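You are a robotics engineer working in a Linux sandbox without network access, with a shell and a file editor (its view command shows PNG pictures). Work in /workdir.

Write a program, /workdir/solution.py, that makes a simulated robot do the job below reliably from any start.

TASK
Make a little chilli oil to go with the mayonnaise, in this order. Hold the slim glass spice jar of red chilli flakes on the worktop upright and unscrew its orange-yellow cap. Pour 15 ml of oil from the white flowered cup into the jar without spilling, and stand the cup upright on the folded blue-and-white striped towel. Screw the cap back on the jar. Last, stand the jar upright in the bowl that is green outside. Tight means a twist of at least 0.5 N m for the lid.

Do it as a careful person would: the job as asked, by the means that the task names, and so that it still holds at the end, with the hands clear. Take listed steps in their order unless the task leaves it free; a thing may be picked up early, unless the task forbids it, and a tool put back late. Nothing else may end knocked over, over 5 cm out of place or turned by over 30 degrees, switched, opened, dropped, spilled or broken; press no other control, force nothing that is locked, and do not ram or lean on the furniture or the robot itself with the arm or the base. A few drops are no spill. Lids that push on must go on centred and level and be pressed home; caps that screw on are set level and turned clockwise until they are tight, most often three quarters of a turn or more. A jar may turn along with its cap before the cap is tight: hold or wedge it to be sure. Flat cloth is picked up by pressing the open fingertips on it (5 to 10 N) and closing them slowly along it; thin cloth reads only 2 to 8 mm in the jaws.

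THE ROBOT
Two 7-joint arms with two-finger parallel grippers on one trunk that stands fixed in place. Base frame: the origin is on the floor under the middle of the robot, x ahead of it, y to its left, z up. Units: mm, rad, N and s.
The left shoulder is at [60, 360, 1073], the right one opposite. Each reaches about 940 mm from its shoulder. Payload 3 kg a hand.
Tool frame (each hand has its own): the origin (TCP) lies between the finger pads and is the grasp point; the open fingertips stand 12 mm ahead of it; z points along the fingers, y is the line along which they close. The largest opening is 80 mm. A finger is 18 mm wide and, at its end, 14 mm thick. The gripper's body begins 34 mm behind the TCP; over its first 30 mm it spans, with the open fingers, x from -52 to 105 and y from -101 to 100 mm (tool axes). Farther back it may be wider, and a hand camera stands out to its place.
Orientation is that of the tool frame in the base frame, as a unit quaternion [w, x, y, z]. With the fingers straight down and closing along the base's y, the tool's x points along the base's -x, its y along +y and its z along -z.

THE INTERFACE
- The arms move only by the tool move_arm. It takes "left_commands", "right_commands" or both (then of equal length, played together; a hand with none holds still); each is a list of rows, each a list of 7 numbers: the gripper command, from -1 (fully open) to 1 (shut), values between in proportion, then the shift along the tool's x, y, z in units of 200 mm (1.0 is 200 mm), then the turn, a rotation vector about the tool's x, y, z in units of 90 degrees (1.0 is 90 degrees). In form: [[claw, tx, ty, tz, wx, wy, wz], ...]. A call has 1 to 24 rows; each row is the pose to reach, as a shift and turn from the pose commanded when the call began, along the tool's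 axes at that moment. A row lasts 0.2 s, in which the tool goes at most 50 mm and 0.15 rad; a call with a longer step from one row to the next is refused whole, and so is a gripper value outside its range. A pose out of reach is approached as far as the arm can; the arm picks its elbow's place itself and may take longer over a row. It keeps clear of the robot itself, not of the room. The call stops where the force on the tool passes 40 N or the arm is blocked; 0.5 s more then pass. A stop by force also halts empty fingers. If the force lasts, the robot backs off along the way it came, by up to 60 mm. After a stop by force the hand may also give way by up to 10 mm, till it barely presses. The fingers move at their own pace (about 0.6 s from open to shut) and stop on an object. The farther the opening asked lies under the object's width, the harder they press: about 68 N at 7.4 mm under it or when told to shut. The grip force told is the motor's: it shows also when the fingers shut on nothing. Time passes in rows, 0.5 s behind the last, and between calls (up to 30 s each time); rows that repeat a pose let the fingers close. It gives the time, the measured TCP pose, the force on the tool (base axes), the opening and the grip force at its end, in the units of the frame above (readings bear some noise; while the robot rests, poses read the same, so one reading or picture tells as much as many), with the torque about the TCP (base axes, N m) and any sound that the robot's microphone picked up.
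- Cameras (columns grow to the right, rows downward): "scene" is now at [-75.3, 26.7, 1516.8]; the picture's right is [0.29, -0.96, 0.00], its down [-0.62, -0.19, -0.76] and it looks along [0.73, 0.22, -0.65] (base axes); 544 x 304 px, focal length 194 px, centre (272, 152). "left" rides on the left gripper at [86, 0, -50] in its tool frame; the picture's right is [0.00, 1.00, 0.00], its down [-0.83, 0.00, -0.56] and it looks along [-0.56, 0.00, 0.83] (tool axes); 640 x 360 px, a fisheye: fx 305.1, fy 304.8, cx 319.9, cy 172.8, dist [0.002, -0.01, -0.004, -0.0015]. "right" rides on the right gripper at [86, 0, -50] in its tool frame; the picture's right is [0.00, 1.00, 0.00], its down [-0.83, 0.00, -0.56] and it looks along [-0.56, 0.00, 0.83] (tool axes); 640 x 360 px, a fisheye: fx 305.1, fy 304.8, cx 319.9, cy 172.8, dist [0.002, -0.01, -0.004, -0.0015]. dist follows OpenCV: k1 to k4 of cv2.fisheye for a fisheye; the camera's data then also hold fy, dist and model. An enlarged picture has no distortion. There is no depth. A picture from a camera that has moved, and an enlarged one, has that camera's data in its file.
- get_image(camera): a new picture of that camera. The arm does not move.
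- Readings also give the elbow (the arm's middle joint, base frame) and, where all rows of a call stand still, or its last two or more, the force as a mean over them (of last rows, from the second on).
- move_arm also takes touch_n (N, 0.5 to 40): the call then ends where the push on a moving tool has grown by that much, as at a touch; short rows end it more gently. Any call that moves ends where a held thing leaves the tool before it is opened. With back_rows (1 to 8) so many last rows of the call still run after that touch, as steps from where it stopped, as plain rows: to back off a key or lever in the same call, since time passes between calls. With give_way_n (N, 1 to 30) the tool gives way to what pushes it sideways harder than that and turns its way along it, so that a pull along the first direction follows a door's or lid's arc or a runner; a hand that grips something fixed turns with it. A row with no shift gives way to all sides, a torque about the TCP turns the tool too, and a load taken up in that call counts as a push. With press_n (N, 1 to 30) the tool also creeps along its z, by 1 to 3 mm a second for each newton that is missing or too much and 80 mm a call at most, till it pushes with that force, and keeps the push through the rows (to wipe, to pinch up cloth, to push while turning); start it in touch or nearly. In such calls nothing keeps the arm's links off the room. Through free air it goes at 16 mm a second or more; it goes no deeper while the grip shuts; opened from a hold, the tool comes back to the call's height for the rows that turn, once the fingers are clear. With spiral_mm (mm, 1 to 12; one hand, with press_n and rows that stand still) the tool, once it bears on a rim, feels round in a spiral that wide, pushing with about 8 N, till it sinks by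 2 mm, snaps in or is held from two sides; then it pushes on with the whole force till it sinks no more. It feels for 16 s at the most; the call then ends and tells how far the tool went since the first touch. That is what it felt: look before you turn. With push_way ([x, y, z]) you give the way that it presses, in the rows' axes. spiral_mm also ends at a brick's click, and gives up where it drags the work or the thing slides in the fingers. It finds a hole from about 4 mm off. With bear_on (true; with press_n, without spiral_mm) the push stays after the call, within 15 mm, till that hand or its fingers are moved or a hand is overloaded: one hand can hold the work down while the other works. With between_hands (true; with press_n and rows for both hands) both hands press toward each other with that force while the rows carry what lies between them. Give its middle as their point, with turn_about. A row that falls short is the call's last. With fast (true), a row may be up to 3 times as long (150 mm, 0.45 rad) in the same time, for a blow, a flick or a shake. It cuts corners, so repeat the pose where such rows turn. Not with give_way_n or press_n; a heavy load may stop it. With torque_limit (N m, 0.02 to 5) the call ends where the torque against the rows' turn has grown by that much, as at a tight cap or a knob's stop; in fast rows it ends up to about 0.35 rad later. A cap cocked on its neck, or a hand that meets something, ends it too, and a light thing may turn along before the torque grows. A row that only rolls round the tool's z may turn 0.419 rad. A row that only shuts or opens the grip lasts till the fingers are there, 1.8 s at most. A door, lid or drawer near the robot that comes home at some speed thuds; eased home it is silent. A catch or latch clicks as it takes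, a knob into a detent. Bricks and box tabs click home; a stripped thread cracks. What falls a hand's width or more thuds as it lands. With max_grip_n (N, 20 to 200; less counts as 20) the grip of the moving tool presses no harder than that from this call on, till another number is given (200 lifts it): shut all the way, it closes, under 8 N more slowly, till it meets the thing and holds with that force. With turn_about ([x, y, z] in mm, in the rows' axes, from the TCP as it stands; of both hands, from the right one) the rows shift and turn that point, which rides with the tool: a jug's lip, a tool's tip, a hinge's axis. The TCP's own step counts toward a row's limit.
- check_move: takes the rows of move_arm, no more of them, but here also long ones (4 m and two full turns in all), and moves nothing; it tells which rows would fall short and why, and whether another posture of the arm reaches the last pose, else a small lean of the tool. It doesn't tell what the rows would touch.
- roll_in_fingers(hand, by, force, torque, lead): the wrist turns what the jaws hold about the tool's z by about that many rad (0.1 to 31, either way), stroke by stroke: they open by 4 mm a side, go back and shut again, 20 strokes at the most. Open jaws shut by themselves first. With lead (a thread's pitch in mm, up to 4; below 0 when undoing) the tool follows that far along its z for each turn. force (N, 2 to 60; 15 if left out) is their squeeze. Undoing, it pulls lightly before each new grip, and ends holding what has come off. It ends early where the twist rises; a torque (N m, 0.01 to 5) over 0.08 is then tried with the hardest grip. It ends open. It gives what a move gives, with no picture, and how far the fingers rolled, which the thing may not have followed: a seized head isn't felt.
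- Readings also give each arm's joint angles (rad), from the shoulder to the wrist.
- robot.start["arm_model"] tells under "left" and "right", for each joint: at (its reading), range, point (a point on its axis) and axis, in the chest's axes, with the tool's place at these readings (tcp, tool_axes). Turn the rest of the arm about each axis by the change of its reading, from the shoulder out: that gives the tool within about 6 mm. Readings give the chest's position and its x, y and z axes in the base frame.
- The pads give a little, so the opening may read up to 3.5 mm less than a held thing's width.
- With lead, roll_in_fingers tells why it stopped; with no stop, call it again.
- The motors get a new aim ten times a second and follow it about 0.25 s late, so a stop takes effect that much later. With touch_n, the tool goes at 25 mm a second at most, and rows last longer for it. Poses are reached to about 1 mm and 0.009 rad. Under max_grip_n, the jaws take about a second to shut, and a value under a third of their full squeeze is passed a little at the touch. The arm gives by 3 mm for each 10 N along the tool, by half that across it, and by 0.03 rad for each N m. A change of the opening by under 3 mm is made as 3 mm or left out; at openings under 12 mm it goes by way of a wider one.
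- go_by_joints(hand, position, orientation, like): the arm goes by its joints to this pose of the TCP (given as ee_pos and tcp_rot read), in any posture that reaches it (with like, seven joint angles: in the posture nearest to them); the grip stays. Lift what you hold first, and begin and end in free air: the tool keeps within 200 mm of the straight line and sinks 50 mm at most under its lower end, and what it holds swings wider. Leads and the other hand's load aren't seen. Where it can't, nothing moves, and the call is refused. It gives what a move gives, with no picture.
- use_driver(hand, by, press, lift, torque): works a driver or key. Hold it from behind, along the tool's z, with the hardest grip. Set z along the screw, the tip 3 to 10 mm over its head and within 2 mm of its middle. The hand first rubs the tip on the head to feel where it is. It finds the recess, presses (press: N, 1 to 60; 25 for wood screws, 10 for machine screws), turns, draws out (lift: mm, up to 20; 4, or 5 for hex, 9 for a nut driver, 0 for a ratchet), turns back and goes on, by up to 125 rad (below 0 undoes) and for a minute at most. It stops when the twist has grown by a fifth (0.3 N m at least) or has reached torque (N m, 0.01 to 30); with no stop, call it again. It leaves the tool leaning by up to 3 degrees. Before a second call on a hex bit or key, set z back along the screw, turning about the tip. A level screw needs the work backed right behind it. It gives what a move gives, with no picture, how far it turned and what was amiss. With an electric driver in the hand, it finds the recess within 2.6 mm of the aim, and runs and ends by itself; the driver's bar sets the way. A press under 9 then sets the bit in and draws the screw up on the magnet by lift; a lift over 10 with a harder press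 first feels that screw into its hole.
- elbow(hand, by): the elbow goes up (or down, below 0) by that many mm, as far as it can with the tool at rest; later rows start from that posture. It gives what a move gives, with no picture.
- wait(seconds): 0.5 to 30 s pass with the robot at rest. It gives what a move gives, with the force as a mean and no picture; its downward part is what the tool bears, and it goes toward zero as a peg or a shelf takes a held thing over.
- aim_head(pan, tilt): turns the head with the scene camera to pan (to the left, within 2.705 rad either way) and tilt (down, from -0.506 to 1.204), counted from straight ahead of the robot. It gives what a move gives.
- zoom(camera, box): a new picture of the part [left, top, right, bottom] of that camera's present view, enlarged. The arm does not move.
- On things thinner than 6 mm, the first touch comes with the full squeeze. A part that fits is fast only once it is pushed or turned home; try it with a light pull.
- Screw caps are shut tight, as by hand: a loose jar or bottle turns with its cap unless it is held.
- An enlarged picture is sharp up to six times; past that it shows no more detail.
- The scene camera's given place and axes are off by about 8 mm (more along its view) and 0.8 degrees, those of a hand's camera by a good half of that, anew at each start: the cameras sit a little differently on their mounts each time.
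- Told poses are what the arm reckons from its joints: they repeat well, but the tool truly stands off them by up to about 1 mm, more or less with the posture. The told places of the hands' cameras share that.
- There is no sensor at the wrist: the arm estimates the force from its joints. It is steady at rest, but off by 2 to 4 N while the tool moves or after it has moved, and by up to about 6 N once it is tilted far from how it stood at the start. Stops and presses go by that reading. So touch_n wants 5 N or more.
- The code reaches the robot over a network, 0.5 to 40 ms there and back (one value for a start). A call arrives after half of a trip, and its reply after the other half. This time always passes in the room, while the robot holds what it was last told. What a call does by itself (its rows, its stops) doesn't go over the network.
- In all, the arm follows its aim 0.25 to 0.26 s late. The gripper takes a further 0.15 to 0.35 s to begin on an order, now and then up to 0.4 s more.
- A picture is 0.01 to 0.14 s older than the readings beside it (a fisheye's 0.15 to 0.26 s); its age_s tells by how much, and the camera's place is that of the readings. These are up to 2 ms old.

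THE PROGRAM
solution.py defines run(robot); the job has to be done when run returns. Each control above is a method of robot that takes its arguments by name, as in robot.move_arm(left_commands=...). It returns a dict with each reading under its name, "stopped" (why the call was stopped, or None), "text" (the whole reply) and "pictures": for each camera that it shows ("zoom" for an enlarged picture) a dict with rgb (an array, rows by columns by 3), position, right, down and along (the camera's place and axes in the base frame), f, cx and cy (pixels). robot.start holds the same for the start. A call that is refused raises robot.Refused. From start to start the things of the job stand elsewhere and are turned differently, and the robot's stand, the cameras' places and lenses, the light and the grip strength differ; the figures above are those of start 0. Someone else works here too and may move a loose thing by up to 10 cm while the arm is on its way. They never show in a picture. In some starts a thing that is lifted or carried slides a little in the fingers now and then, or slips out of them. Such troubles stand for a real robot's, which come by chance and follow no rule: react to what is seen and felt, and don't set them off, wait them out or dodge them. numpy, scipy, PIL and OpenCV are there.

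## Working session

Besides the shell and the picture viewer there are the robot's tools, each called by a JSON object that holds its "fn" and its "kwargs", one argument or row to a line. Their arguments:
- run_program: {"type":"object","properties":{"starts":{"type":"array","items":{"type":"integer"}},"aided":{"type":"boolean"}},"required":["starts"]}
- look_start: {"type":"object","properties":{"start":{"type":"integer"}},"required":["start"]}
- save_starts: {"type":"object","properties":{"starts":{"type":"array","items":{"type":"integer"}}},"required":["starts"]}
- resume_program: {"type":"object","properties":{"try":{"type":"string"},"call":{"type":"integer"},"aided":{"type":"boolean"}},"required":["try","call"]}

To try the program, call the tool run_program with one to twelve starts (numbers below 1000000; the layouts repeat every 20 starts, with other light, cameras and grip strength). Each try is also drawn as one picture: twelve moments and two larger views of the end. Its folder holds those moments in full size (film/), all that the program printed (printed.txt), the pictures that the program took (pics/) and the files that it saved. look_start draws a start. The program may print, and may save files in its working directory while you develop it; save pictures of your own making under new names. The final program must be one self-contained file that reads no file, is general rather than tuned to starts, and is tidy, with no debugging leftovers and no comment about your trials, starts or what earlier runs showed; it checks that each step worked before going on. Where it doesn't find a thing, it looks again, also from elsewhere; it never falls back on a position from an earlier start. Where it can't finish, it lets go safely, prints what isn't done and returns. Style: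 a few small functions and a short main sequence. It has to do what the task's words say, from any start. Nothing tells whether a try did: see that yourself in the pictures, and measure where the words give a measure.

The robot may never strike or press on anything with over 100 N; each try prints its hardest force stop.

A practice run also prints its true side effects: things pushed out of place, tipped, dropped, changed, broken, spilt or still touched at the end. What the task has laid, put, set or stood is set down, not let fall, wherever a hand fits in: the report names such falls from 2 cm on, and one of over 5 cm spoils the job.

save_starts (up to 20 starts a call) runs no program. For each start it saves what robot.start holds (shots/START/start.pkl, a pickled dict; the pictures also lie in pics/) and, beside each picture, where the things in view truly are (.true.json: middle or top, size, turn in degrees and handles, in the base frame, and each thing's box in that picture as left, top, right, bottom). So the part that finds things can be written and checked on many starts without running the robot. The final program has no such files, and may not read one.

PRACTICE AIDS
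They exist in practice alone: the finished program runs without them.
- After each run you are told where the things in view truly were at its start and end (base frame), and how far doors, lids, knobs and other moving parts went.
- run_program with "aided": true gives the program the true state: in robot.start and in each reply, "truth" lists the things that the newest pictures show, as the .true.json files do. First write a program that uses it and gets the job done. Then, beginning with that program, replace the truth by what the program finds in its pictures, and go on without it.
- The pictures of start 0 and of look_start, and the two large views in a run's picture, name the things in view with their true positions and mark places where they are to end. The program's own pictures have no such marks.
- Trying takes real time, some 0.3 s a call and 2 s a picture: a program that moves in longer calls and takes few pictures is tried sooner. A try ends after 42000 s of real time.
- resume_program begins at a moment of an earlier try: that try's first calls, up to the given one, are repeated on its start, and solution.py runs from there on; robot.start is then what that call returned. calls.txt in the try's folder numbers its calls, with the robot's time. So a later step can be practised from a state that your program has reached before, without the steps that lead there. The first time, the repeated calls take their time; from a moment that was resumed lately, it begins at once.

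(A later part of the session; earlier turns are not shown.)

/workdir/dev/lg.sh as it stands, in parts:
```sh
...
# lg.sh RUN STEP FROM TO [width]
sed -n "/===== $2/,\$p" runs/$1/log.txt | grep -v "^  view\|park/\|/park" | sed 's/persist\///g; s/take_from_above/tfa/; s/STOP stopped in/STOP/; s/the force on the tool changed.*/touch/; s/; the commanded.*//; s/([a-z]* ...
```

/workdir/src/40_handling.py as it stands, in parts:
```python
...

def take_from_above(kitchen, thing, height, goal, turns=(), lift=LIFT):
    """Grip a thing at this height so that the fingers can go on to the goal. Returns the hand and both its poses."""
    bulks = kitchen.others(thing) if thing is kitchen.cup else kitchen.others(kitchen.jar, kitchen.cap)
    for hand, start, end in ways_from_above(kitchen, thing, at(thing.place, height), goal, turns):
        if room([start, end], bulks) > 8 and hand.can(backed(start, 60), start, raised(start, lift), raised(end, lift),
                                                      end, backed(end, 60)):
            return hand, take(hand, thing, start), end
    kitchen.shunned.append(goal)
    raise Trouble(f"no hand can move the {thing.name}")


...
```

{"fn": "run_program", "kwargs": {
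  "starts": [100,102,112,118,120,123,125,126,128,133,134,136],
  "aided": true
}}

```text
start 100: the program ran to its end; ended at 518 s after 416 calls; force stops 0; side effects: none; picture: runs/025_start100/film.png
truly, at the start (base frame, mm): chilli flakes jar middle [907.0, 316.0, 950.0], turned 56.0 degrees; flowered cup middle [587.0, -34.0, 943.0], turned 12.0 degrees; folded tea towel middle [704.0, 458.0, 908.0], turned 158.0 degrees; dip bowl top [692.0, -241.0, 908.0], turned -164.0 degrees; green bowl middle [692.0, -241.0, 934.0], turned -164.0 degrees
truly, at the end (base frame, mm): chilli flakes jar middle [601.0, 39.0, 950.0], turned 29.0 degrees; flowered cup middle [736.0, 269.0, 943.0], turned 34.0 degrees; folded tea towel middle [704.0, 458.0, 908.0], turned 158.0 degrees; dip bowl top [692.0, -241.0, 908.0], turned -164.0 degrees; green bowl middle [692.0, -241.0, 934.0], turned -164.0 degrees
truly, parts that move: top drawer slides from 0 (shut) to 475 (open) mm: 0 at the start, 0 to 0 on the way, 0 at the end; kitchen scale tare button slides from 0 (shut) to 2 (open) mm: -0 at the start, -0 to -0 on the way, -0 at the end; kettle switch turns from 0 (shut) to 14 (open) degrees: 0 at the start, 0 to 0 on the way, 0 at the end; kettle lid turns from 0 (shut) to 82 (open) degrees: -0 at the start, -0 to -0 on the way, -0 at the end; socket switch turns from -9 (shut) to 9 (open) degrees: 9 at the start, 9 to 9 on the way, 9 at the end; second drawer slides from 0 (shut) to 475 (open) mm: 0 at the start, 0 to 0 on the way, 0 at the end; blender turbo key slides from 0 (shut) to 2 (open) mm: -0 at the start, -0 to -0 on the way, -0 at the end; blender on key slides from 0 (shut) to 2 (open) mm: -0 at the start, -0 to -0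 on the way, -0 at the end
open_jar: the cup slipped or met something
open_jar: the jar slipped or met something
pour_oil: the cup is not where it was
pour_oil: the cup is not where it was
pour_oil: the cup is not where it was
pour_oil: the cup is not where it was
pour_oil: the cup is not where it was
pour_oil: the cup is not where it was
pour_oil: the cup is not where it was
pour_oil: the cup is not where it was
t 518 depths None
Not done: pour oil, stand cup on towel, shut jar, stand jar in bowl

start 102: the program ran to its end; ended at 505 s after 333 calls; force stops 0; side effects: none; picture: runs/025_start102/film.png
truly, at the start (base frame, mm): chilli flakes jar middle [812.0, 268.0, 950.0], turned 42.0 degrees; flowered cup middle [543.0, -65.0, 943.0], turned 25.0 degrees; folded tea towel middle [613.0, 161.0, 908.0], turned -70.0 degrees; dip bowl top [611.0, -264.0, 908.0], turned -163.0 degrees; green bowl middle [611.0, -264.0, 934.0], turned -163.0 degrees; lid middle [812.0, 268.0, 994.0], turned 42.0 degrees
truly, at the end (base frame, mm): chilli flakes jar middle [611.0, -264.0, 958.0], turned -17.0 degrees; flowered cup middle [609.0, 170.0, 959.0], turned 20.0 degrees; folded tea towel middle [613.0, 161.0, 908.0], turned -70.0 degrees; dip bowl top [611.0, -264.0, 908.0], turned -163.0 degrees; lid middle [611.0, -264.0, 1002.0], turned 108.0 degrees; green bowl middle [611.0, -264.0, 934.0], turned -163.0 degrees
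truly, parts that move: blender turbo key slides from 0 (shut) to 2 (open) mm: -0 at the start, -0 to -0 on the way, -0 at the end; blender on key slides from 0 (shut) to 2 (open) mm: -0 at the start, -0 to -0 on the way, -0 at the end; kitchen scale tare button slides from 0 (shut) to 2 (open) mm: -0 at the start, -0 to -0 on the way, -0 at the end; top drawer slides from 0 (shut) to 475 (open) mm: 0 at the start, 0 to 0 on the way, 0 at the end; second drawer slides from 0 (shut) to 475 (open) mm: 0 at the start, 0 to 0 on the way, 0 at the end; kettle switch turns from 0 (shut) to 14 (open) degrees: 0 at the start, 0 to 0 on the way, 0 at the end; kettle lid turns from 0 (shut) to 82 (open) degrees: -0 at the start, -0 to -0 on the way, -0 at the end; socket switch turns from -9 (shut) to 9 (open) degrees: 9 at the start, 9 to 9 on the way, 9 at the end
t 505 depths [21.9, 21.95, 16.78]
All done.

start 112: the program ran to its end; ended at 642 s after 437 calls; force stops 0; side effects: none; picture: runs/025_start112/film.png
truly, at the start (base frame, mm): chilli flakes jar middle [775.0, 26.0, 950.0], turned 65.0 degrees; flowered cup middle [741.0, -227.0, 943.0], turned -96.0 degrees; folded tea towel middle [736.0, 216.0, 908.0], turned -126.0 degrees; dip bowl top [619.0, -419.0, 908.0], turned -56.0 degrees; green bowl middle [619.0, -419.0, 934.0], turned -56.0 degrees
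truly, at the end (base frame, mm): chilli flakes jar middle [618.0, -421.0, 958.0], turned -2.0 degrees; flowered cup middle [725.0, 227.0, 959.0], turned 28.0 degrees; folded tea towel middle [736.0, 216.0, 908.0], turned -126.0 degrees; dip bowl top [619.0, -419.0, 908.0], turned -56.0 degrees; lid middle [618.0, -421.0, 1002.0], turned 119.0 degrees; green bowl middle [619.0, -419.0, 934.0], turned -56.0 degrees
truly, parts that move: kitchen scale tare button slides from 0 (shut) to 2 (open) mm: -0 at the start, -0 to -0 on the way, -0 at the end; speed dial turns from 0 (shut) to 160 (open) degrees: 0 at the start, 0 to 0 on the way, 0 at the end; socket switch turns from -9 (shut) to 9 (open) degrees: 9 at the start, 9 to 9 on the way, 9 at the end; kettle switch turns from 0 (shut) to 14 (open) degrees: 0 at the start, 0 to 0 on the way, 0 at the end; top drawer slides from 0 (shut) to 475 (open) mm: 0 at the start, 0 to 0 on the way, 0 at the end; second drawer slides from 0 (shut) to 475 (open) mm: 0 at the start, 0 to 0 on the way, 0 at the end; blender turbo key slides from 0 (shut) to 2 (open) mm: -0 at the start, -0 to -0 on the way, -0 at the end; blender on key slides from 0 (shut) to 2 (open) mm: -0 at the start, -0 to -0 on the way, -0 at the end
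survey: the cup is nowhere to be seen
stand_jar_in_bowl: the jar slipped or met something
t 642 depths [22.63, 22.33, 18.01]
All done.

start 118: the program ran to its end; ended at 500 s after 341 calls; force stops 0; side effects: chilli flakes jar tipped; picture: runs/025_start118/film.png
truly, at the start (base frame, mm): chilli flakes jar middle [844.0, 154.0, 950.0], turned 64.0 degrees; flowered cup middle [724.0, -108.0, 943.0], turned 173.0 degrees; folded tea towel middle [645.0, 170.0, 908.0], turned 167.0 degrees; dip bowl top [699.0, -494.0, 908.0], turned -126.0 degrees; lid middle [844.0, 154.0, 994.0], turned 64.0 degrees
truly, at the end (base frame, mm): chilli flakes jar middle [758.0, 71.0, 922.0], turned 147.0 degrees; flowered cup middle [745.0, 306.0, 943.0], turned -25.0 degrees; folded tea towel middle [645.0, 170.0, 908.0], turned 167.0 degrees; dip bowl top [699.0, -494.0, 908.0], turned -126.0 degrees; green bowl middle [699.0, -494.0, 934.0], turned -126.0 degrees
truly, parts that move: kitchen scale tare button slides from 0 (shut) to 2 (open) mm: -0 at the start, -0 to -0 on the way, -0 at the end; top drawer slides from 0 (shut) to 475 (open) mm: 0 at the start, 0 to 0 on the way, 0 at the end; socket switch turns from -9 (shut) to 9 (open) degrees: 9 at the start, 9 to 9 on the way, 9 at the end; second drawer slides from 0 (shut) to 475 (open) mm: 0 at the start, 0 to 0 on the way, 0 at the end; kettle switch turns from 0 (shut) to 14 (open) degrees: 0 at the start, 0 to 0 on the way, 0 at the end; kettle lid turns from 0 (shut) to 82 (open) degrees: -0 at the start, -0 to -0 on the way, -0 at the end
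open_jar: the jar slipped or met something
open_jar: the jar is nowhere to be seen
open_jar: the jar is nowhere to be seen
open_jar: the jar is nowhere to be seen
open_jar: the jar is nowhere to be seen
open_jar: the jar is nowhere to be seen
open_jar: the jar is nowhere to be seen
open_jar: the jar is nowhere to be seen
t 500 depths None
Not done: open jar, pour oil, stand cup on towel, shut jar, stand jar in bowl

start 120: the program ran to its end; ended at 114 s after 99 calls; force stops 0; side effects: chilli flakes jar tipped; picture: runs/025_start120/film.png
truly, at the start (base frame, mm): chilli flakes jar middle [907.0, 316.0, 950.0], turned 56.0 degrees; flowered cup middle [587.0, -34.0, 943.0], turned 12.0 degrees; folded tea towel middle [704.0, 458.0, 908.0], turned 158.0 degrees; dip bowl top [692.0, -241.0, 908.0], turned -164.0 degrees; green bowl middle [692.0, -241.0, 934.0], turned -164.0 degrees
truly, at the end (base frame, mm): chilli flakes jar middle [869.0, 228.0, 922.0], turned -177.0 degrees; flowered cup middle [744.0, 259.0, 943.0], turned 22.0 degrees; folded tea towel middle [704.0, 458.0, 908.0], turned 158.0 degrees; dip bowl top [692.0, -241.0, 908.0], turned -164.0 degrees; lid middle [871.0, 184.0, 922.0], turned -177.0 degrees; kitchen scale tare button middle [984.0, 105.0, 919.0], slid to -0.0 (shut 0.0, open 2.0); kitchen scale middle [1070.0, 160.0, 909.0], turned -90.0 degrees; kettle switch middle [1152.0, 332.0, 938.0], turned to 0.0 degrees (shut 0.0, open 14.0); kettle lid middle [1226.0, 414.0, 1115.0], turned to -0.0 degrees (shut 0.0, open 82.0); green bowl middle [692.0, -241.0, 934.0], turned -164.0 degrees
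truly, parts that move: top drawer slides from 0 (shut) to 475 (open) mm: 0 at the start, 0 to 0 on the way, 0 at the end; kitchen scale tare button slides from 0 (shut) to 2 (open) mm: -0 at the start, -0 to -0 on the way, -0 at the end; kettle switch turns from 0 (shut) to 14 (open) degrees: 0 at the start, 0 to 0 on the way, 0 at the end; kettle lid turns from 0 (shut) to 82 (open) degrees: -0 at the start, -0 to -0 on the way, -0 at the end
open_jar: the jar slipped or met something
open_jar: the left hand did not get through
open_jar: the left hand did not get through
open_jar: the left hand did not get through
open_jar: the left hand did not get through
open_jar: the left hand did not get through
open_jar: the left hand did not get through
open_jar: the left hand did not get through
t 114 depths None
Not done: open jar, pour oil, stand cup on towel, shut jar, stand jar in bowl

start 123: the program ran to its end; ended at 493 s after 347 calls; force stops 0; side effects: none; picture: runs/025_start123/film.png
truly, at the start (base frame, mm): chilli flakes jar middle [842.0, 12.0, 950.0], turned -79.0 degrees; flowered cup middle [587.0, -138.0, 943.0], turned -112.0 degrees; folded tea towel middle [671.0, 222.0, 908.0], turned 26.0 degrees; dip bowl top [632.0, -403.0, 908.0], turned -100.0 degrees; green bowl middle [632.0, -403.0, 934.0], turned -100.0 degrees; stick blender middle [969.0, -396.0, 1171.0], turned -70.0 degrees
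truly, at the end (base frame, mm): chilli flakes jar middle [631.0, -403.0, 958.0], turned -126.0 degrees; flowered cup middle [673.0, 233.0, 959.0], turned -23.0 degrees; folded tea towel middle [671.0, 222.0, 908.0], turned 26.0 degrees; dip bowl top [632.0, -403.0, 908.0], turned -100.0 degrees; lid middle [631.0, -403.0, 1002.0], turned -16.0 degrees; green bowl middle [632.0, -403.0, 934.0], turned -100.0 degrees
truly, parts that move: kitchen scale tare button slides from 0 (shut) to 2 (open) mm: -0 at the start, -0 to -0 on the way, -0 at the end; socket switch turns from -9 (shut) to 9 (open) degrees: 9 at the start, 9 to 9 on the way, 9 at the end; kettle switch turns from 0 (shut) to 14 (open) degrees: 0 at the start, 0 to 0 on the way, 0 at the end; top drawer slides from 0 (shut) to 475 (open) mm: 0 at the start, 0 to 0 on the way, 0 at the end; second drawer slides from 0 (shut) to 475 (open) mm: 0 at the start, 0 to 0 on the way, 0 at the end; blender turbo key slides from 0 (shut) to 2 (open) mm: -0 at the start, -0 to -0 on the way, -0 at the end; blender on key slides from 0 (shut) to 2 (open) mm: -0 at the start, -0 to -0 on the way, -0 at the end; speed dial turns from 0 (shut) to 160 (open) degrees: 0 at the start, 0 to 0 on the way, 0 at the end
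t 493 depths [26.39, 26.4, 21.53]
All done.

start 125: the program ran to its end; ended at 499 s after 335 calls; force stops 0; side effects: none; picture: runs/025_start125/film.png
truly, at the start (base frame, mm): chilli flakes jar middle [753.0, 126.0, 950.0], turned -148.0 degrees; flowered cup middle [680.0, -116.0, 943.0], turned -129.0 degrees; folded tea towel middle [705.0, 342.0, 908.0], turned 130.0 degrees; dip bowl top [662.0, -327.0, 908.0], turned 99.0 degrees; lid middle [753.0, 126.0, 994.0], turned -148.0 degrees; green bowl middle [662.0, -327.0, 934.0], turned 99.0 degrees
truly, at the end (base frame, mm): chilli flakes jar middle [662.0, -328.0, 958.0], turned 157.0 degrees; flowered cup middle [707.0, 350.0, 959.0], turned -23.0 degrees; folded tea towel middle [705.0, 342.0, 908.0], turned 130.0 degrees; dip bowl top [662.0, -327.0, 908.0], turned 99.0 degrees; lid middle [662.0, -328.0, 1002.0], turned -78.0 degrees; green bowl middle [662.0, -327.0, 934.0], turned 99.0 degrees
truly, parts that move: blender turbo key slides from 0 (shut) to 2 (open) mm: -0 at the start, -0 to -0 on the way, -0 at the end; blender on key slides from 0 (shut) to 2 (open) mm: -0 at the start, -0 to -0 on the way, -0 at the end; kitchen scale tare button slides from 0 (shut) to 2 (open) mm: -0 at the start, -0 to -0 on the way, -0 at the end; kettle switch turns from 0 (shut) to 14 (open) degrees: 0 at the start, 0 to 0 on the way, 0 at the end; socket switch turns from -9 (shut) to 9 (open) degrees: 9 at the start, 9 to 9 on the way, 9 at the end; top drawer slides from 0 (shut) to 475 (open) mm: 0 at the start, 0 to 0 on the way, 0 at the end; second drawer slides from 0 (shut) to 475 (open) mm: 0 at the start, 0 to 0 on the way, 0 at the end; speed dial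 turns from 0 (shut) to 160 (open) degrees: 0 at the start, 0 to 0 on the way, 0 at the end
t 499 depths [20.72, 20.71, 16.17]
All done.

start 126: the program ran to its end; ended at 463 s after 308 calls; force stops 0; side effects: none; picture: runs/025_start126/film.png
truly, at the start (base frame, mm): chilli flakes jar middle [695.0, -64.0, 950.0], turned -23.0 degrees; flowered cup middle [534.0, -206.0, 943.0], turned 160.0 degrees; folded tea towel middle [480.0, 304.0, 908.0], turned 26.0 degrees; dip bowl top [529.0, -480.0, 908.0], turned -107.0 degrees; lid middle [695.0, -64.0, 994.0], turned -23.0 degrees; green bowl middle [529.0, -480.0, 934.0], turned -107.0 degrees; blender turbo key middle [845.0, -504.0, 1203.0], slid to -0.0 (shut 0.0, open 2.0); blender on key middle [851.0, -502.0, 1227.0], slid to -0.0 (shut 0.0, open 2.0)
truly, at the end (base frame, mm): chilli flakes jar middle [529.0, -481.0, 958.0], turned -67.0 degrees; flowered cup middle [482.0, 288.0, 959.0], turned -157.0 degrees; folded tea towel middle [480.0, 303.0, 908.0], turned 26.0 degrees; dip bowl top [529.0, -480.0, 908.0], turned -107.0 degrees; lid middle [529.0, -481.0, 1002.0], turned 59.0 degrees; green bowl middle [529.0, -480.0, 934.0], turned -107.0 degrees; blender turbo key middle [845.0, -504.0, 1203.0], slid to -0.0 (shut 0.0, open 2.0); blender on key middle [851.0, -502.0, 1227.0], slid to -0.0 (shut 0.0, open 2.0)
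truly, parts that move: blender turbo key slides from 0 (shut) to 2 (open) mm: -0 at the start, -0 to -0 on the way, -0 at the end; blender on key slides from 0 (shut) to 2 (open) mm: -0 at the start, -0 to -0 on the way, -0 at the end; kitchen scale tare button slides from 0 (shut) to 2 (open) mm: -0 at the start, -0 to -0 on the way, -0 at the end; socket switch turns from -9 (shut) to 9 (open) degrees: 9 at the start, 9 to 9 on the way, 9 at the end; kettle switch turns from 0 (shut) to 14 (open) degrees: 0 at the start, 0 to 0 on the way, 0 at the end; top drawer slides from 0 (shut) to 475 (open) mm: 0 at the start, 0 to 0 on the way, 0 at the end; second drawer slides from 0 (shut) to 475 (open) mm: 0 at the start, 0 to 0 on the way, 0 at the end; speed dial turns from 0 (shut) to 160 (open) degrees: 0 at the start, 0 to 0 on the way, 0 at the end
t 463 depths [25.54, 25.51, 20.01]
All done.

start 128: the program ran to its end; ended at 486 s after 317 calls; force stops 0; side effects: none; picture: runs/025_start128/film.png
truly, at the start (base frame, mm): chilli flakes jar middle [775.0, 89.0, 950.0], turned 32.0 degrees; flowered cup middle [732.0, -129.0, 943.0], turned 172.0 degrees; folded tea towel middle [638.0, 394.0, 908.0], turned -8.0 degrees; dip bowl top [621.0, -418.0, 908.0], turned -179.0 degrees; lid middle [775.0, 89.0, 994.0], turned 32.0 degrees; green bowl middle [621.0, -418.0, 934.0], turned -179.0 degrees; blender turbo key middle [945.0, -404.0, 1203.0], slid to -0.0 (shut 0.0, open 2.0); blender on key middle [951.0, -402.0, 1227.0], slid to -0.0 (shut 0.0, open 2.0)
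truly, at the end (base frame, mm): chilli flakes jar middle [620.0, -419.0, 958.0], turned -28.0 degrees; flowered cup middle [640.0, 368.0, 959.0], turned -155.0 degrees; folded tea towel middle [638.0, 394.0, 908.0], turned -8.0 degrees; dip bowl top [621.0, -418.0, 908.0], turned -179.0 degrees; lid middle [620.0, -419.0, 1002.0], turned 107.0 degrees; green bowl middle [621.0, -418.0, 934.0], turned -179.0 degrees
truly, parts that move: blender turbo key slides from 0 (shut) to 2 (open) mm: -0 at the start, -0 to -0 on the way, -0 at the end; blender on key slides from 0 (shut) to 2 (open) mm: -0 at the start, -0 to -0 on the way, -0 at the end; kitchen scale tare button slides from 0 (shut) to 2 (open) mm: -0 at the start, -0 to -0 on the way, -0 at the end; kettle switch turns from 0 (shut) to 14 (open) degrees: 0 at the start, 0 to 0 on the way, 0 at the end; socket switch turns from -9 (shut) to 9 (open) degrees: 9 at the start, 9 to 9 on the way, 9 at the end; top drawer slides from 0 (shut) to 475 (open) mm: 0 at the start, 0 to 0 on the way, 0 at the end; second drawer slides from 0 (shut) to 475 (open) mm: 0 at the start, 0 to 0 on the way, 0 at the end; speed dial turns from 0 (shut) to 160 (open) degrees: 0 at the start, 0 to 0 on the way, 0 at the end
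t 486 depths [20.6, 20.61, 16.17]
All done.

start 133: the program ran to its end; ended at 525 s after 345 calls; force stops 0; side effects: none; picture: runs/025_start133/film.png
truly, at the start (base frame, mm): chilli flakes jar middle [665.0, 194.0, 950.0], turned 58.0 degrees; flowered cup middle [538.0, -17.0, 943.0], turned -69.0 degrees; folded tea towel middle [458.0, 157.0, 908.0], turned -73.0 degrees; dip bowl top [484.0, -341.0, 908.0], turned 44.0 degrees; lid middle [665.0, 194.0, 994.0], turned 58.0 degrees; blender on key middle [801.0, -352.0, 1227.0], slid to -0.0 (shut 0.0, open 2.0); speed dial middle [832.0, -341.0, 1269.0], turned to 0.0 degrees (shut 0.0, open 160.0); stick blender middle [819.0, -346.0, 1171.0], turned -70.0 degrees; blender shaft middle [770.0, -363.0, 1000.0], turned -70.0 degrees; green bowl middle [484.0, -341.0, 934.0], turned 44.0 degrees; kitchen scale tare button middle [784.0, 105.0, 919.0], slid to -0.0 (shut 0.0, open 2.0); blending beaker middle [743.0, -373.0, 977.0], turned -90.0 degrees
truly, at the end (base frame, mm): chilli flakes jar middle [485.0, -342.0, 958.0], turned 14.0 degrees; flowered cup middle [463.0, 163.0, 959.0], turned -45.0 degrees; folded tea towel middle [458.0, 157.0, 908.0], turned -73.0 degrees; dip bowl top [484.0, -341.0, 908.0], turned 44.0 degrees; lid middle [485.0, -342.0, 1002.0], turned 139.0 degrees; green bowl middle [484.0, -341.0, 934.0], turned 44.0 degrees; stick blender middle [819.0, -346.0, 1171.0], turned -70.0 degrees; blender shaft middle [770.0, -363.0, 1000.0], turned -70.0 degrees; blending beaker middle [743.0, -373.0, 977.0], turned -90.0 degrees; speed dial middle [832.0, -341.0, 1269.0], turned to 0.0 degrees (shut 0.0, open 160.0)
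truly, parts that move: blender on key slides from 0 (shut) to 2 (open) mm: -0 at the start, -0 to -0 on the way, -0 at the end; speed dial turns from 0 (shut) to 160 (open) degrees: 0 at the start, 0 to 0 on the way, 0 at the end; kitchen scale tare button slides from 0 (shut) to 2 (open) mm: -0 at the start, -0 to -0 on the way, -0 at the end; socket switch turns from -9 (shut) to 9 (open) degrees: 9 at the start, 9 to 9 on the way, 9 at the end; kettle switch turns from 0 (shut) to 14 (open) degrees: 0 at the start, 0 to 0 on the way, 0 at the end; kettle lid turns from 0 (shut) to 82 (open) degrees: -0 at the start, -0 to -0 on the way, -0 at the end; blender turbo key slides from 0 (shut) to 2 (open) mm: -0 at the start, -0 to -0 on the way, -0 at the end; top drawer slides from 0 (shut) to 475 (open) mm: 0 at the start, 0 to 0 on the way, 0 at the end
stand_jar_in_bowl: the bowl is not where it was
t 525 depths [25.31, 25.26, 20.28]
All done.

start 134: the program ran to its end; ended at 497 s after 321 calls; force stops 0; side effects: none; picture: runs/025_start134/film.png
truly, at the start (base frame, mm): chilli flakes jar middle [677.0, -17.0, 950.0], turned -9.0 degrees; flowered cup middle [644.0, -208.0, 943.0], turned -20.0 degrees; folded tea towel middle [522.0, 145.0, 908.0], turned 155.0 degrees; dip bowl top [555.0, -545.0, 908.0], turned 43.0 degrees; lid middle [677.0, -17.0, 994.0], turned -9.0 degrees; blender on key middle [851.0, -502.0, 1227.0], slid to -0.0 (shut 0.0, open 2.0); blender turbo key middle [845.0, -504.0, 1203.0], slid to -0.0 (shut 0.0, open 2.0); speed dial middle [882.0, -491.0, 1269.0], turned to 0.0 degrees (shut 0.0, open 160.0); stick blender middle [869.0, -496.0, 1171.0], turned -70.0 degrees
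truly, at the end (base frame, mm): chilli flakes jar middle [555.0, -547.0, 958.0], turned -58.0 degrees; flowered cup middle [523.0, 144.0, 959.0], turned -1.0 degrees; folded tea towel middle [522.0, 145.0, 908.0], turned 155.0 degrees; dip bowl top [555.0, -545.0, 908.0], turned 43.0 degrees; lid middle [555.0, -547.0, 1002.0], turned 69.0 degrees; green bowl middle [555.0, -545.0, 934.0], turned 43.0 degrees; blender turbo key middle [845.0, -504.0, 1203.0], slid to -0.0 (shut 0.0, open 2.0); blender on key middle [851.0, -502.0, 1227.0], slid to -0.0 (shut 0.0, open 2.0)
truly, parts that move: blender on key slides from 0 (shut) to 2 (open) mm: -0 at the start, -0 to -0 on the way, -0 at the end; blender turbo key slides from 0 (shut) to 2 (open) mm: -0 at the start, -0 to -0 on the way, -0 at the end; speed dial turns from 0 (shut) to 160 (open) degrees: 0 at the start, 0 to 0 on the way, 0 at the end; kitchen scale tare button slides from 0 (shut) to 2 (open) mm: -0 at the start, -0 to -0 on the way, -0 at the end; top drawer slides from 0 (shut) to 475 (open) mm: 0 at the start, 0 to 0 on the way, 0 at the end; socket switch turns from -9 (shut) to 9 (open) degrees: 9 at the start, 9 to 9 on the way, 9 at the end; second drawer slides from 0 (shut) to 475 (open) mm: 0 at the start, 0 to 0 on the way, 0 at the end; kettle switch turns from 0 (shut) to 14 (open) degrees: 0 at the start, 0 to 0 on the way, 0 at the end
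t 497 depths [24.29, 24.16, 19.84]
All done.

start 136: the program ran to its end; ended at 494 s after 328 calls; force stops 0; side effects: none; picture: runs/025_start136/film.png
truly, at the start (base frame, mm): chilli flakes jar middle [831.0, 18.0, 950.0], turned 153.0 degrees; flowered cup middle [726.0, -130.0, 943.0], turned 178.0 degrees; folded tea towel middle [579.0, 297.0, 908.0], turned -179.0 degrees; dip bowl top [639.0, -495.0, 908.0], turned 2.0 degrees; lid middle [831.0, 18.0, 994.0], turned 153.0 degrees
truly, at the end (base frame, mm): chilli flakes jar middle [638.0, -496.0, 958.0], turned 93.0 degrees; flowered cup middle [585.0, 288.0, 959.0], turned -124.0 degrees; folded tea towel middle [579.0, 297.0, 908.0], turned -179.0 degrees; dip bowl top [639.0, -495.0, 908.0], turned 2.0 degrees; lid middle [638.0, -496.0, 1003.0], turned -135.0 degrees; green bowl middle [639.0, -495.0, 934.0], turned 2.0 degrees
truly, parts that move: kitchen scale tare button slides from 0 (shut) to 2 (open) mm: -0 at the start, -0 to -0 on the way, -0 at the end; kettle switch turns from 0 (shut) to 14 (open) degrees: 0 at the start, 0 to 0 on the way, 0 at the end; socket switch turns from -9 (shut) to 9 (open) degrees: 9 at the start, 9 to 9 on the way, 9 at the end; kettle lid turns from 0 (shut) to 82 (open) degrees: -0 at the start, -0 to -0 on the way, -0 at the end; top drawer slides from 0 (shut) to 475 (open) mm: 0 at the start, 0 to 0 on the way, 0 at the end; blender turbo key slides from 0 (shut) to 2 (open) mm: -0 at the start, -0 to -0 on the way, -0 at the end; second drawer slides from 0 (shut) to 475 (open) mm: 0 at the start, 0 to 0 on the way, 0 at the end; blender on key slides from 0 (shut) to 2 (open) mm: -0 at the start, -0 to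 -0 on the way, -0 at the end
t 494 depths [21.88, 21.77, 17.39]
All done.
```

```bash
cd /workdir; for s in 118 120; do echo == $s; grep -v "^  view" runs/025_start$s/log.txt | sed 's/persist\///g; s/\/_sounds//; s/take_from_above/tfa/; s/STOP stopped in/STOP/; s/; the commanded.*//; s/  */ /g; s/\[ /[/g' | grep -B7 -A9 -m1 "STOP.*\(left the tool\|passe\|blocked\|short\)" | cut -c1-230; done; echo == 100;  grep "spot cup\|STOP.*left the tool\|=====\|sight/travel" runs/025_start100/log.txt | sed 's/  */ /g; s/ F .*STOP/ STOP/; s/ F .*//' | cut -c1-130 | sed -n '1,14p;28,44p'
```

```text
== 118
58.8 l sight/travel [827. 155.6 1053.7 165.1 -15. ] op 80.0 F [0.9 1. -0.8] Mz 0.08 
 spot jar 1 [843.4 152.8 994. ] tight err 0.3 -1.3
60.0 l shift/tfa/take/grip [826.9 155.5 1053.9 165. -15. ] op 53.1 F [0.9 1.1 -0.8] Mz 0.07 
61.3 l tfa/take [834.9 154.5 1030.2 165. -15. ] op 53.1 F [0.7 0.1 -1.3] Mz -0.09 
63.6 l tfa/take [843.3 153.8 995.7 165.1 -14.9] op 53.1 F [-0.1 0.5 -1.1] Mz 0.03 {'touch_n': 12} 
65.3 l shift/tfa/take/grip [843.3 153.8 995.8 165.1 -14.9] op 38.7 F [0. 0.5 -1.1] Mz 0.03 
66.6 l shift/carry [843. 152.4 1021.1 165.1 -14.9] op 38.7 F [1.9 1.2 -2.6] Mz -0.04 
68.2 l shift/carry [770.8 89.8 1021.6 158.2 -15.2] op 0.0 F [3.1 1. -1.5] Mz -0.07 STOP row 6 (left hand): the held thing left the tool
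69.3 l clear_hands/let_go/grip [771.2 90.2 1021.3 158.3 -15. ] op 14.1 F [2.2 0.9 -1.6] Mz -0.04 
71.3 l clear_hands/let_go [756.2 95.8 1079.4 158.2 -15.2] op 14.1 F [2.2 -0.5 -3.7] Mz 0.07 
72.6 l clear_hands/let_go/grip [756.2 95.8 1079.4 158.2 -15.2] op 80.0 F [2.1 -0.5 -3.7] Mz 0.07 
73.7 r park/travel [420.3 -400.3 1220.3 180.1 0.2] op 80.0 F [-0.3 -1.6 -0.2] Mz 0.05 
74.8 l park/travel [756.6 96.4 1090.2 158.2 -15.2] op 80.0 F [2.5 1.1 -3.1] Mz -0.07 
78.4 l park/travel [420.1 398.6 1221.5 180.1 0.2] op 80.0 F [2.1 -0.3 -0.4] Mz 0.04 
80.9 r survey/travel [539.8 -190. 1219.6 179.8 30. ] op 80.0 F [-1.2 -1.4 0.3] Mz -0.14 
83.2 l survey/travel [540. 259.6 1220.5 180. 29.8] op 80.0 F [-1. -1. 1.] Mz -0.25 
85.1 r survey/travel [610.1 -120. 1220.9 179.8 7.9] op 80.0 F [-0.7 -0.5 -0.2] Mz 0.19 
== 120
51.6 l sight/travel [889.4 317.5 1054.3 177.1 -15.1] op 80.0 F [-0.1 -0.8 -0.5] Mz 0.07 
 spot jar 1 [907.4 316.1 994. ] tight err -0.4 0.1
52.9 l shift/tfa/take/grip [889.4 317.5 1054.4 177. -15.1] op 52.8 F [-0.1 -0.7 -0.5] Mz 0.08 
54.2 l tfa/take [898.6 316.2 1029.8 177. -15.1] op 52.8 F [0.1 -0.5 0.2] Mz 0.06 
56.5 l tfa/take [907.7 317. 996.2 176.9 -14.9] op 52.8 F [0.6 -0.3 0.2] Mz 0.06 {'touch_n': 12} 
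58.2 l shift/tfa/take/grip [907.7 316.9 996.2 176.9 -14.9] op 38.8 F [0.6 -0.6 0.2] Mz 0.06 
59.7 l shift/carry [905.7 316.1 1020.2 177. -15. ] op 38.8 F [-0.8 1. -2.7] Mz 0.04 
61.0 l shift/carry [891.9 295. 1022.4 175.7 -14.7] op 0.0 F [-0.3 2. 2.1] Mz 0.01 STOP row 4 (left hand): the held thing left the tool
62.1 l clear_hands/let_go/grip [891.6 295.1 1022.9 175.7 -14.6] op 14.0 F [-0.4 1.7 1. ] Mz -0.01 
64.0 l clear_hands/let_go [877.7 296.3 1081. 175.7 -14.7] op 14.0 F [-0.4 -0.2 -1.4] Mz -0.15 
65.5 l clear_hands/let_go/grip [877.7 296.3 1080.9 175.7 -14.7] op 80.0 F [-0.5 -0.3 -1.4] Mz -0.15 
66.6 r park/travel [419.6 -399.3 1219.7 179.8 -0.2] op 80.0 F [0.2 -0.4 -0.4] Mz -0.18 
67.7 l park/travel [876.2 296.2 1089.8 175.7 -14.6] op 80.0 F [-0.3 -0.7 -1.5] Mz -0.1 
68.5 l park/travel [874.2 296.6 1090.7 175.7 -14.6] op 80.0 F [-0.4 -0.4 -0.8] Mz 0.07 ['left hand out of reach, approached as far as the arm can: row 1 (row 1: joint 4 at its end (1 is at the shoulder); short by 16.0 mm and 0.0 r
71.0 r survey/travel [539.7 -189.9 1220.3 180.2 30. ] op 80.0 F [-0.2 -0.3 -0.4] Mz -0.01 
71.8 l survey/travel [867.9 295.5 1093.9 175.8 -13. ] op 80.0 F [-0.1 -0.9 -0.9] Mz 0.12 ['left hand out of reach, approached as far as the arm can: row 1 (row 1: joint 4 at its end (1 is at the shoulder); short by 11.0 mm and 0.0
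74.3 r park/travel [419.9 -399.8 1219.4 180.1 0.2] op 80.0 F [0.6 1.4 -0.4] Mz -0.04 
== 100
===== survey
 spot cup 4 [586.7 -47.3 985. ] None err 0.2 -0.8
===== open_jar
20.8 l sight/travel/_sounds [ 585.4 -47.4 1090.6 96. -0.2] op 80.0
22.1 l sight/travel/_sounds [ 587.2 -47.3 1031.1 96. -0.2] op 80.0
 spot cup 1 [587.3 -44.3 985. ] 66.0 err 2.1 0.7
30.5 l shift/carry/_sounds [588. -44.2 997.5 96.1 0.1] op 0.0 STOP stopped in row 4 (left hand): the held thing left the tool; the
 spot cup 4 [581. -49.3 985. ] 66.0 err 1.3 -0.8
63.1 l sight/travel/_sounds [ 889.9 317.6 1089.7 176.9 -15.1] op 80.0
64.3 l sight/travel/_sounds [ 892.3 316.8 1054.7 177.5 -14.8] op 80.0
 spot cup 4 [581.1 -49.1 985. ] 70.0 err 1.2 -0.6
110.5 l sight/travel/_sounds [ 583. -49.1 1090.1 100.1 -0. ] op 80.0
111.8 l sight/travel/_sounds [ 580.6 -48.7 1031.3 100.1 -0.1] op 80.0
 spot cup 1 [582.2 -45.5 985. ] 70.0 err 3.0 0.4
 spot cup 4 [742. 258.2 985. ] 90.0 err -1.5 0.8
339.5 l sight/travel/_sounds [ 726.3 221.1 1091.2 66.3 44.3] op 80.0
340.8 l sight/travel/_sounds [ 724.9 220.4 1016.5 65.9 44. ] op 80.0
 spot cup 1 NOT 266.0 
 spot cup 4 [742.3 259.2 985. ] 266.0 err -1.7 1.9
368.8 l sight/travel/_sounds [ 742.5 258.1 1089.4 167.8 -0.1] op 80.0
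370.1 l sight/travel/_sounds [ 742.2 258.9 1031.8 167.7 -0.1] op 80.0
 spot cup 1 NOT 18.0 
 spot cup 4 [742.6 259.4 985. ] 18.0 err -2.0 2.1
396.4 l sight/travel/_sounds [ 743. 259.3 1090.7 167.9 -0.1] op 80.0
397.7 l sight/travel/_sounds [ 743.3 259.8 1031.5 168. -0.1] op 80.0
 spot cup 1 NOT 18.0 
 spot cup 4 [742.6 258.5 985. ] 18.0 err -2.0 1.1
424.3 l sight/travel/_sounds [ 743.1 259.7 1090.6 168.1 -0. ] op 80.0
425.6 l sight/travel/_sounds [ 743. 259.2 1030.9 168.1 0.1] op 80.0
 spot cup 1 NOT 18.0 
 spot cup 4 [741.7 257.2 985. ] 18.0 err -1.1 -0.2
```

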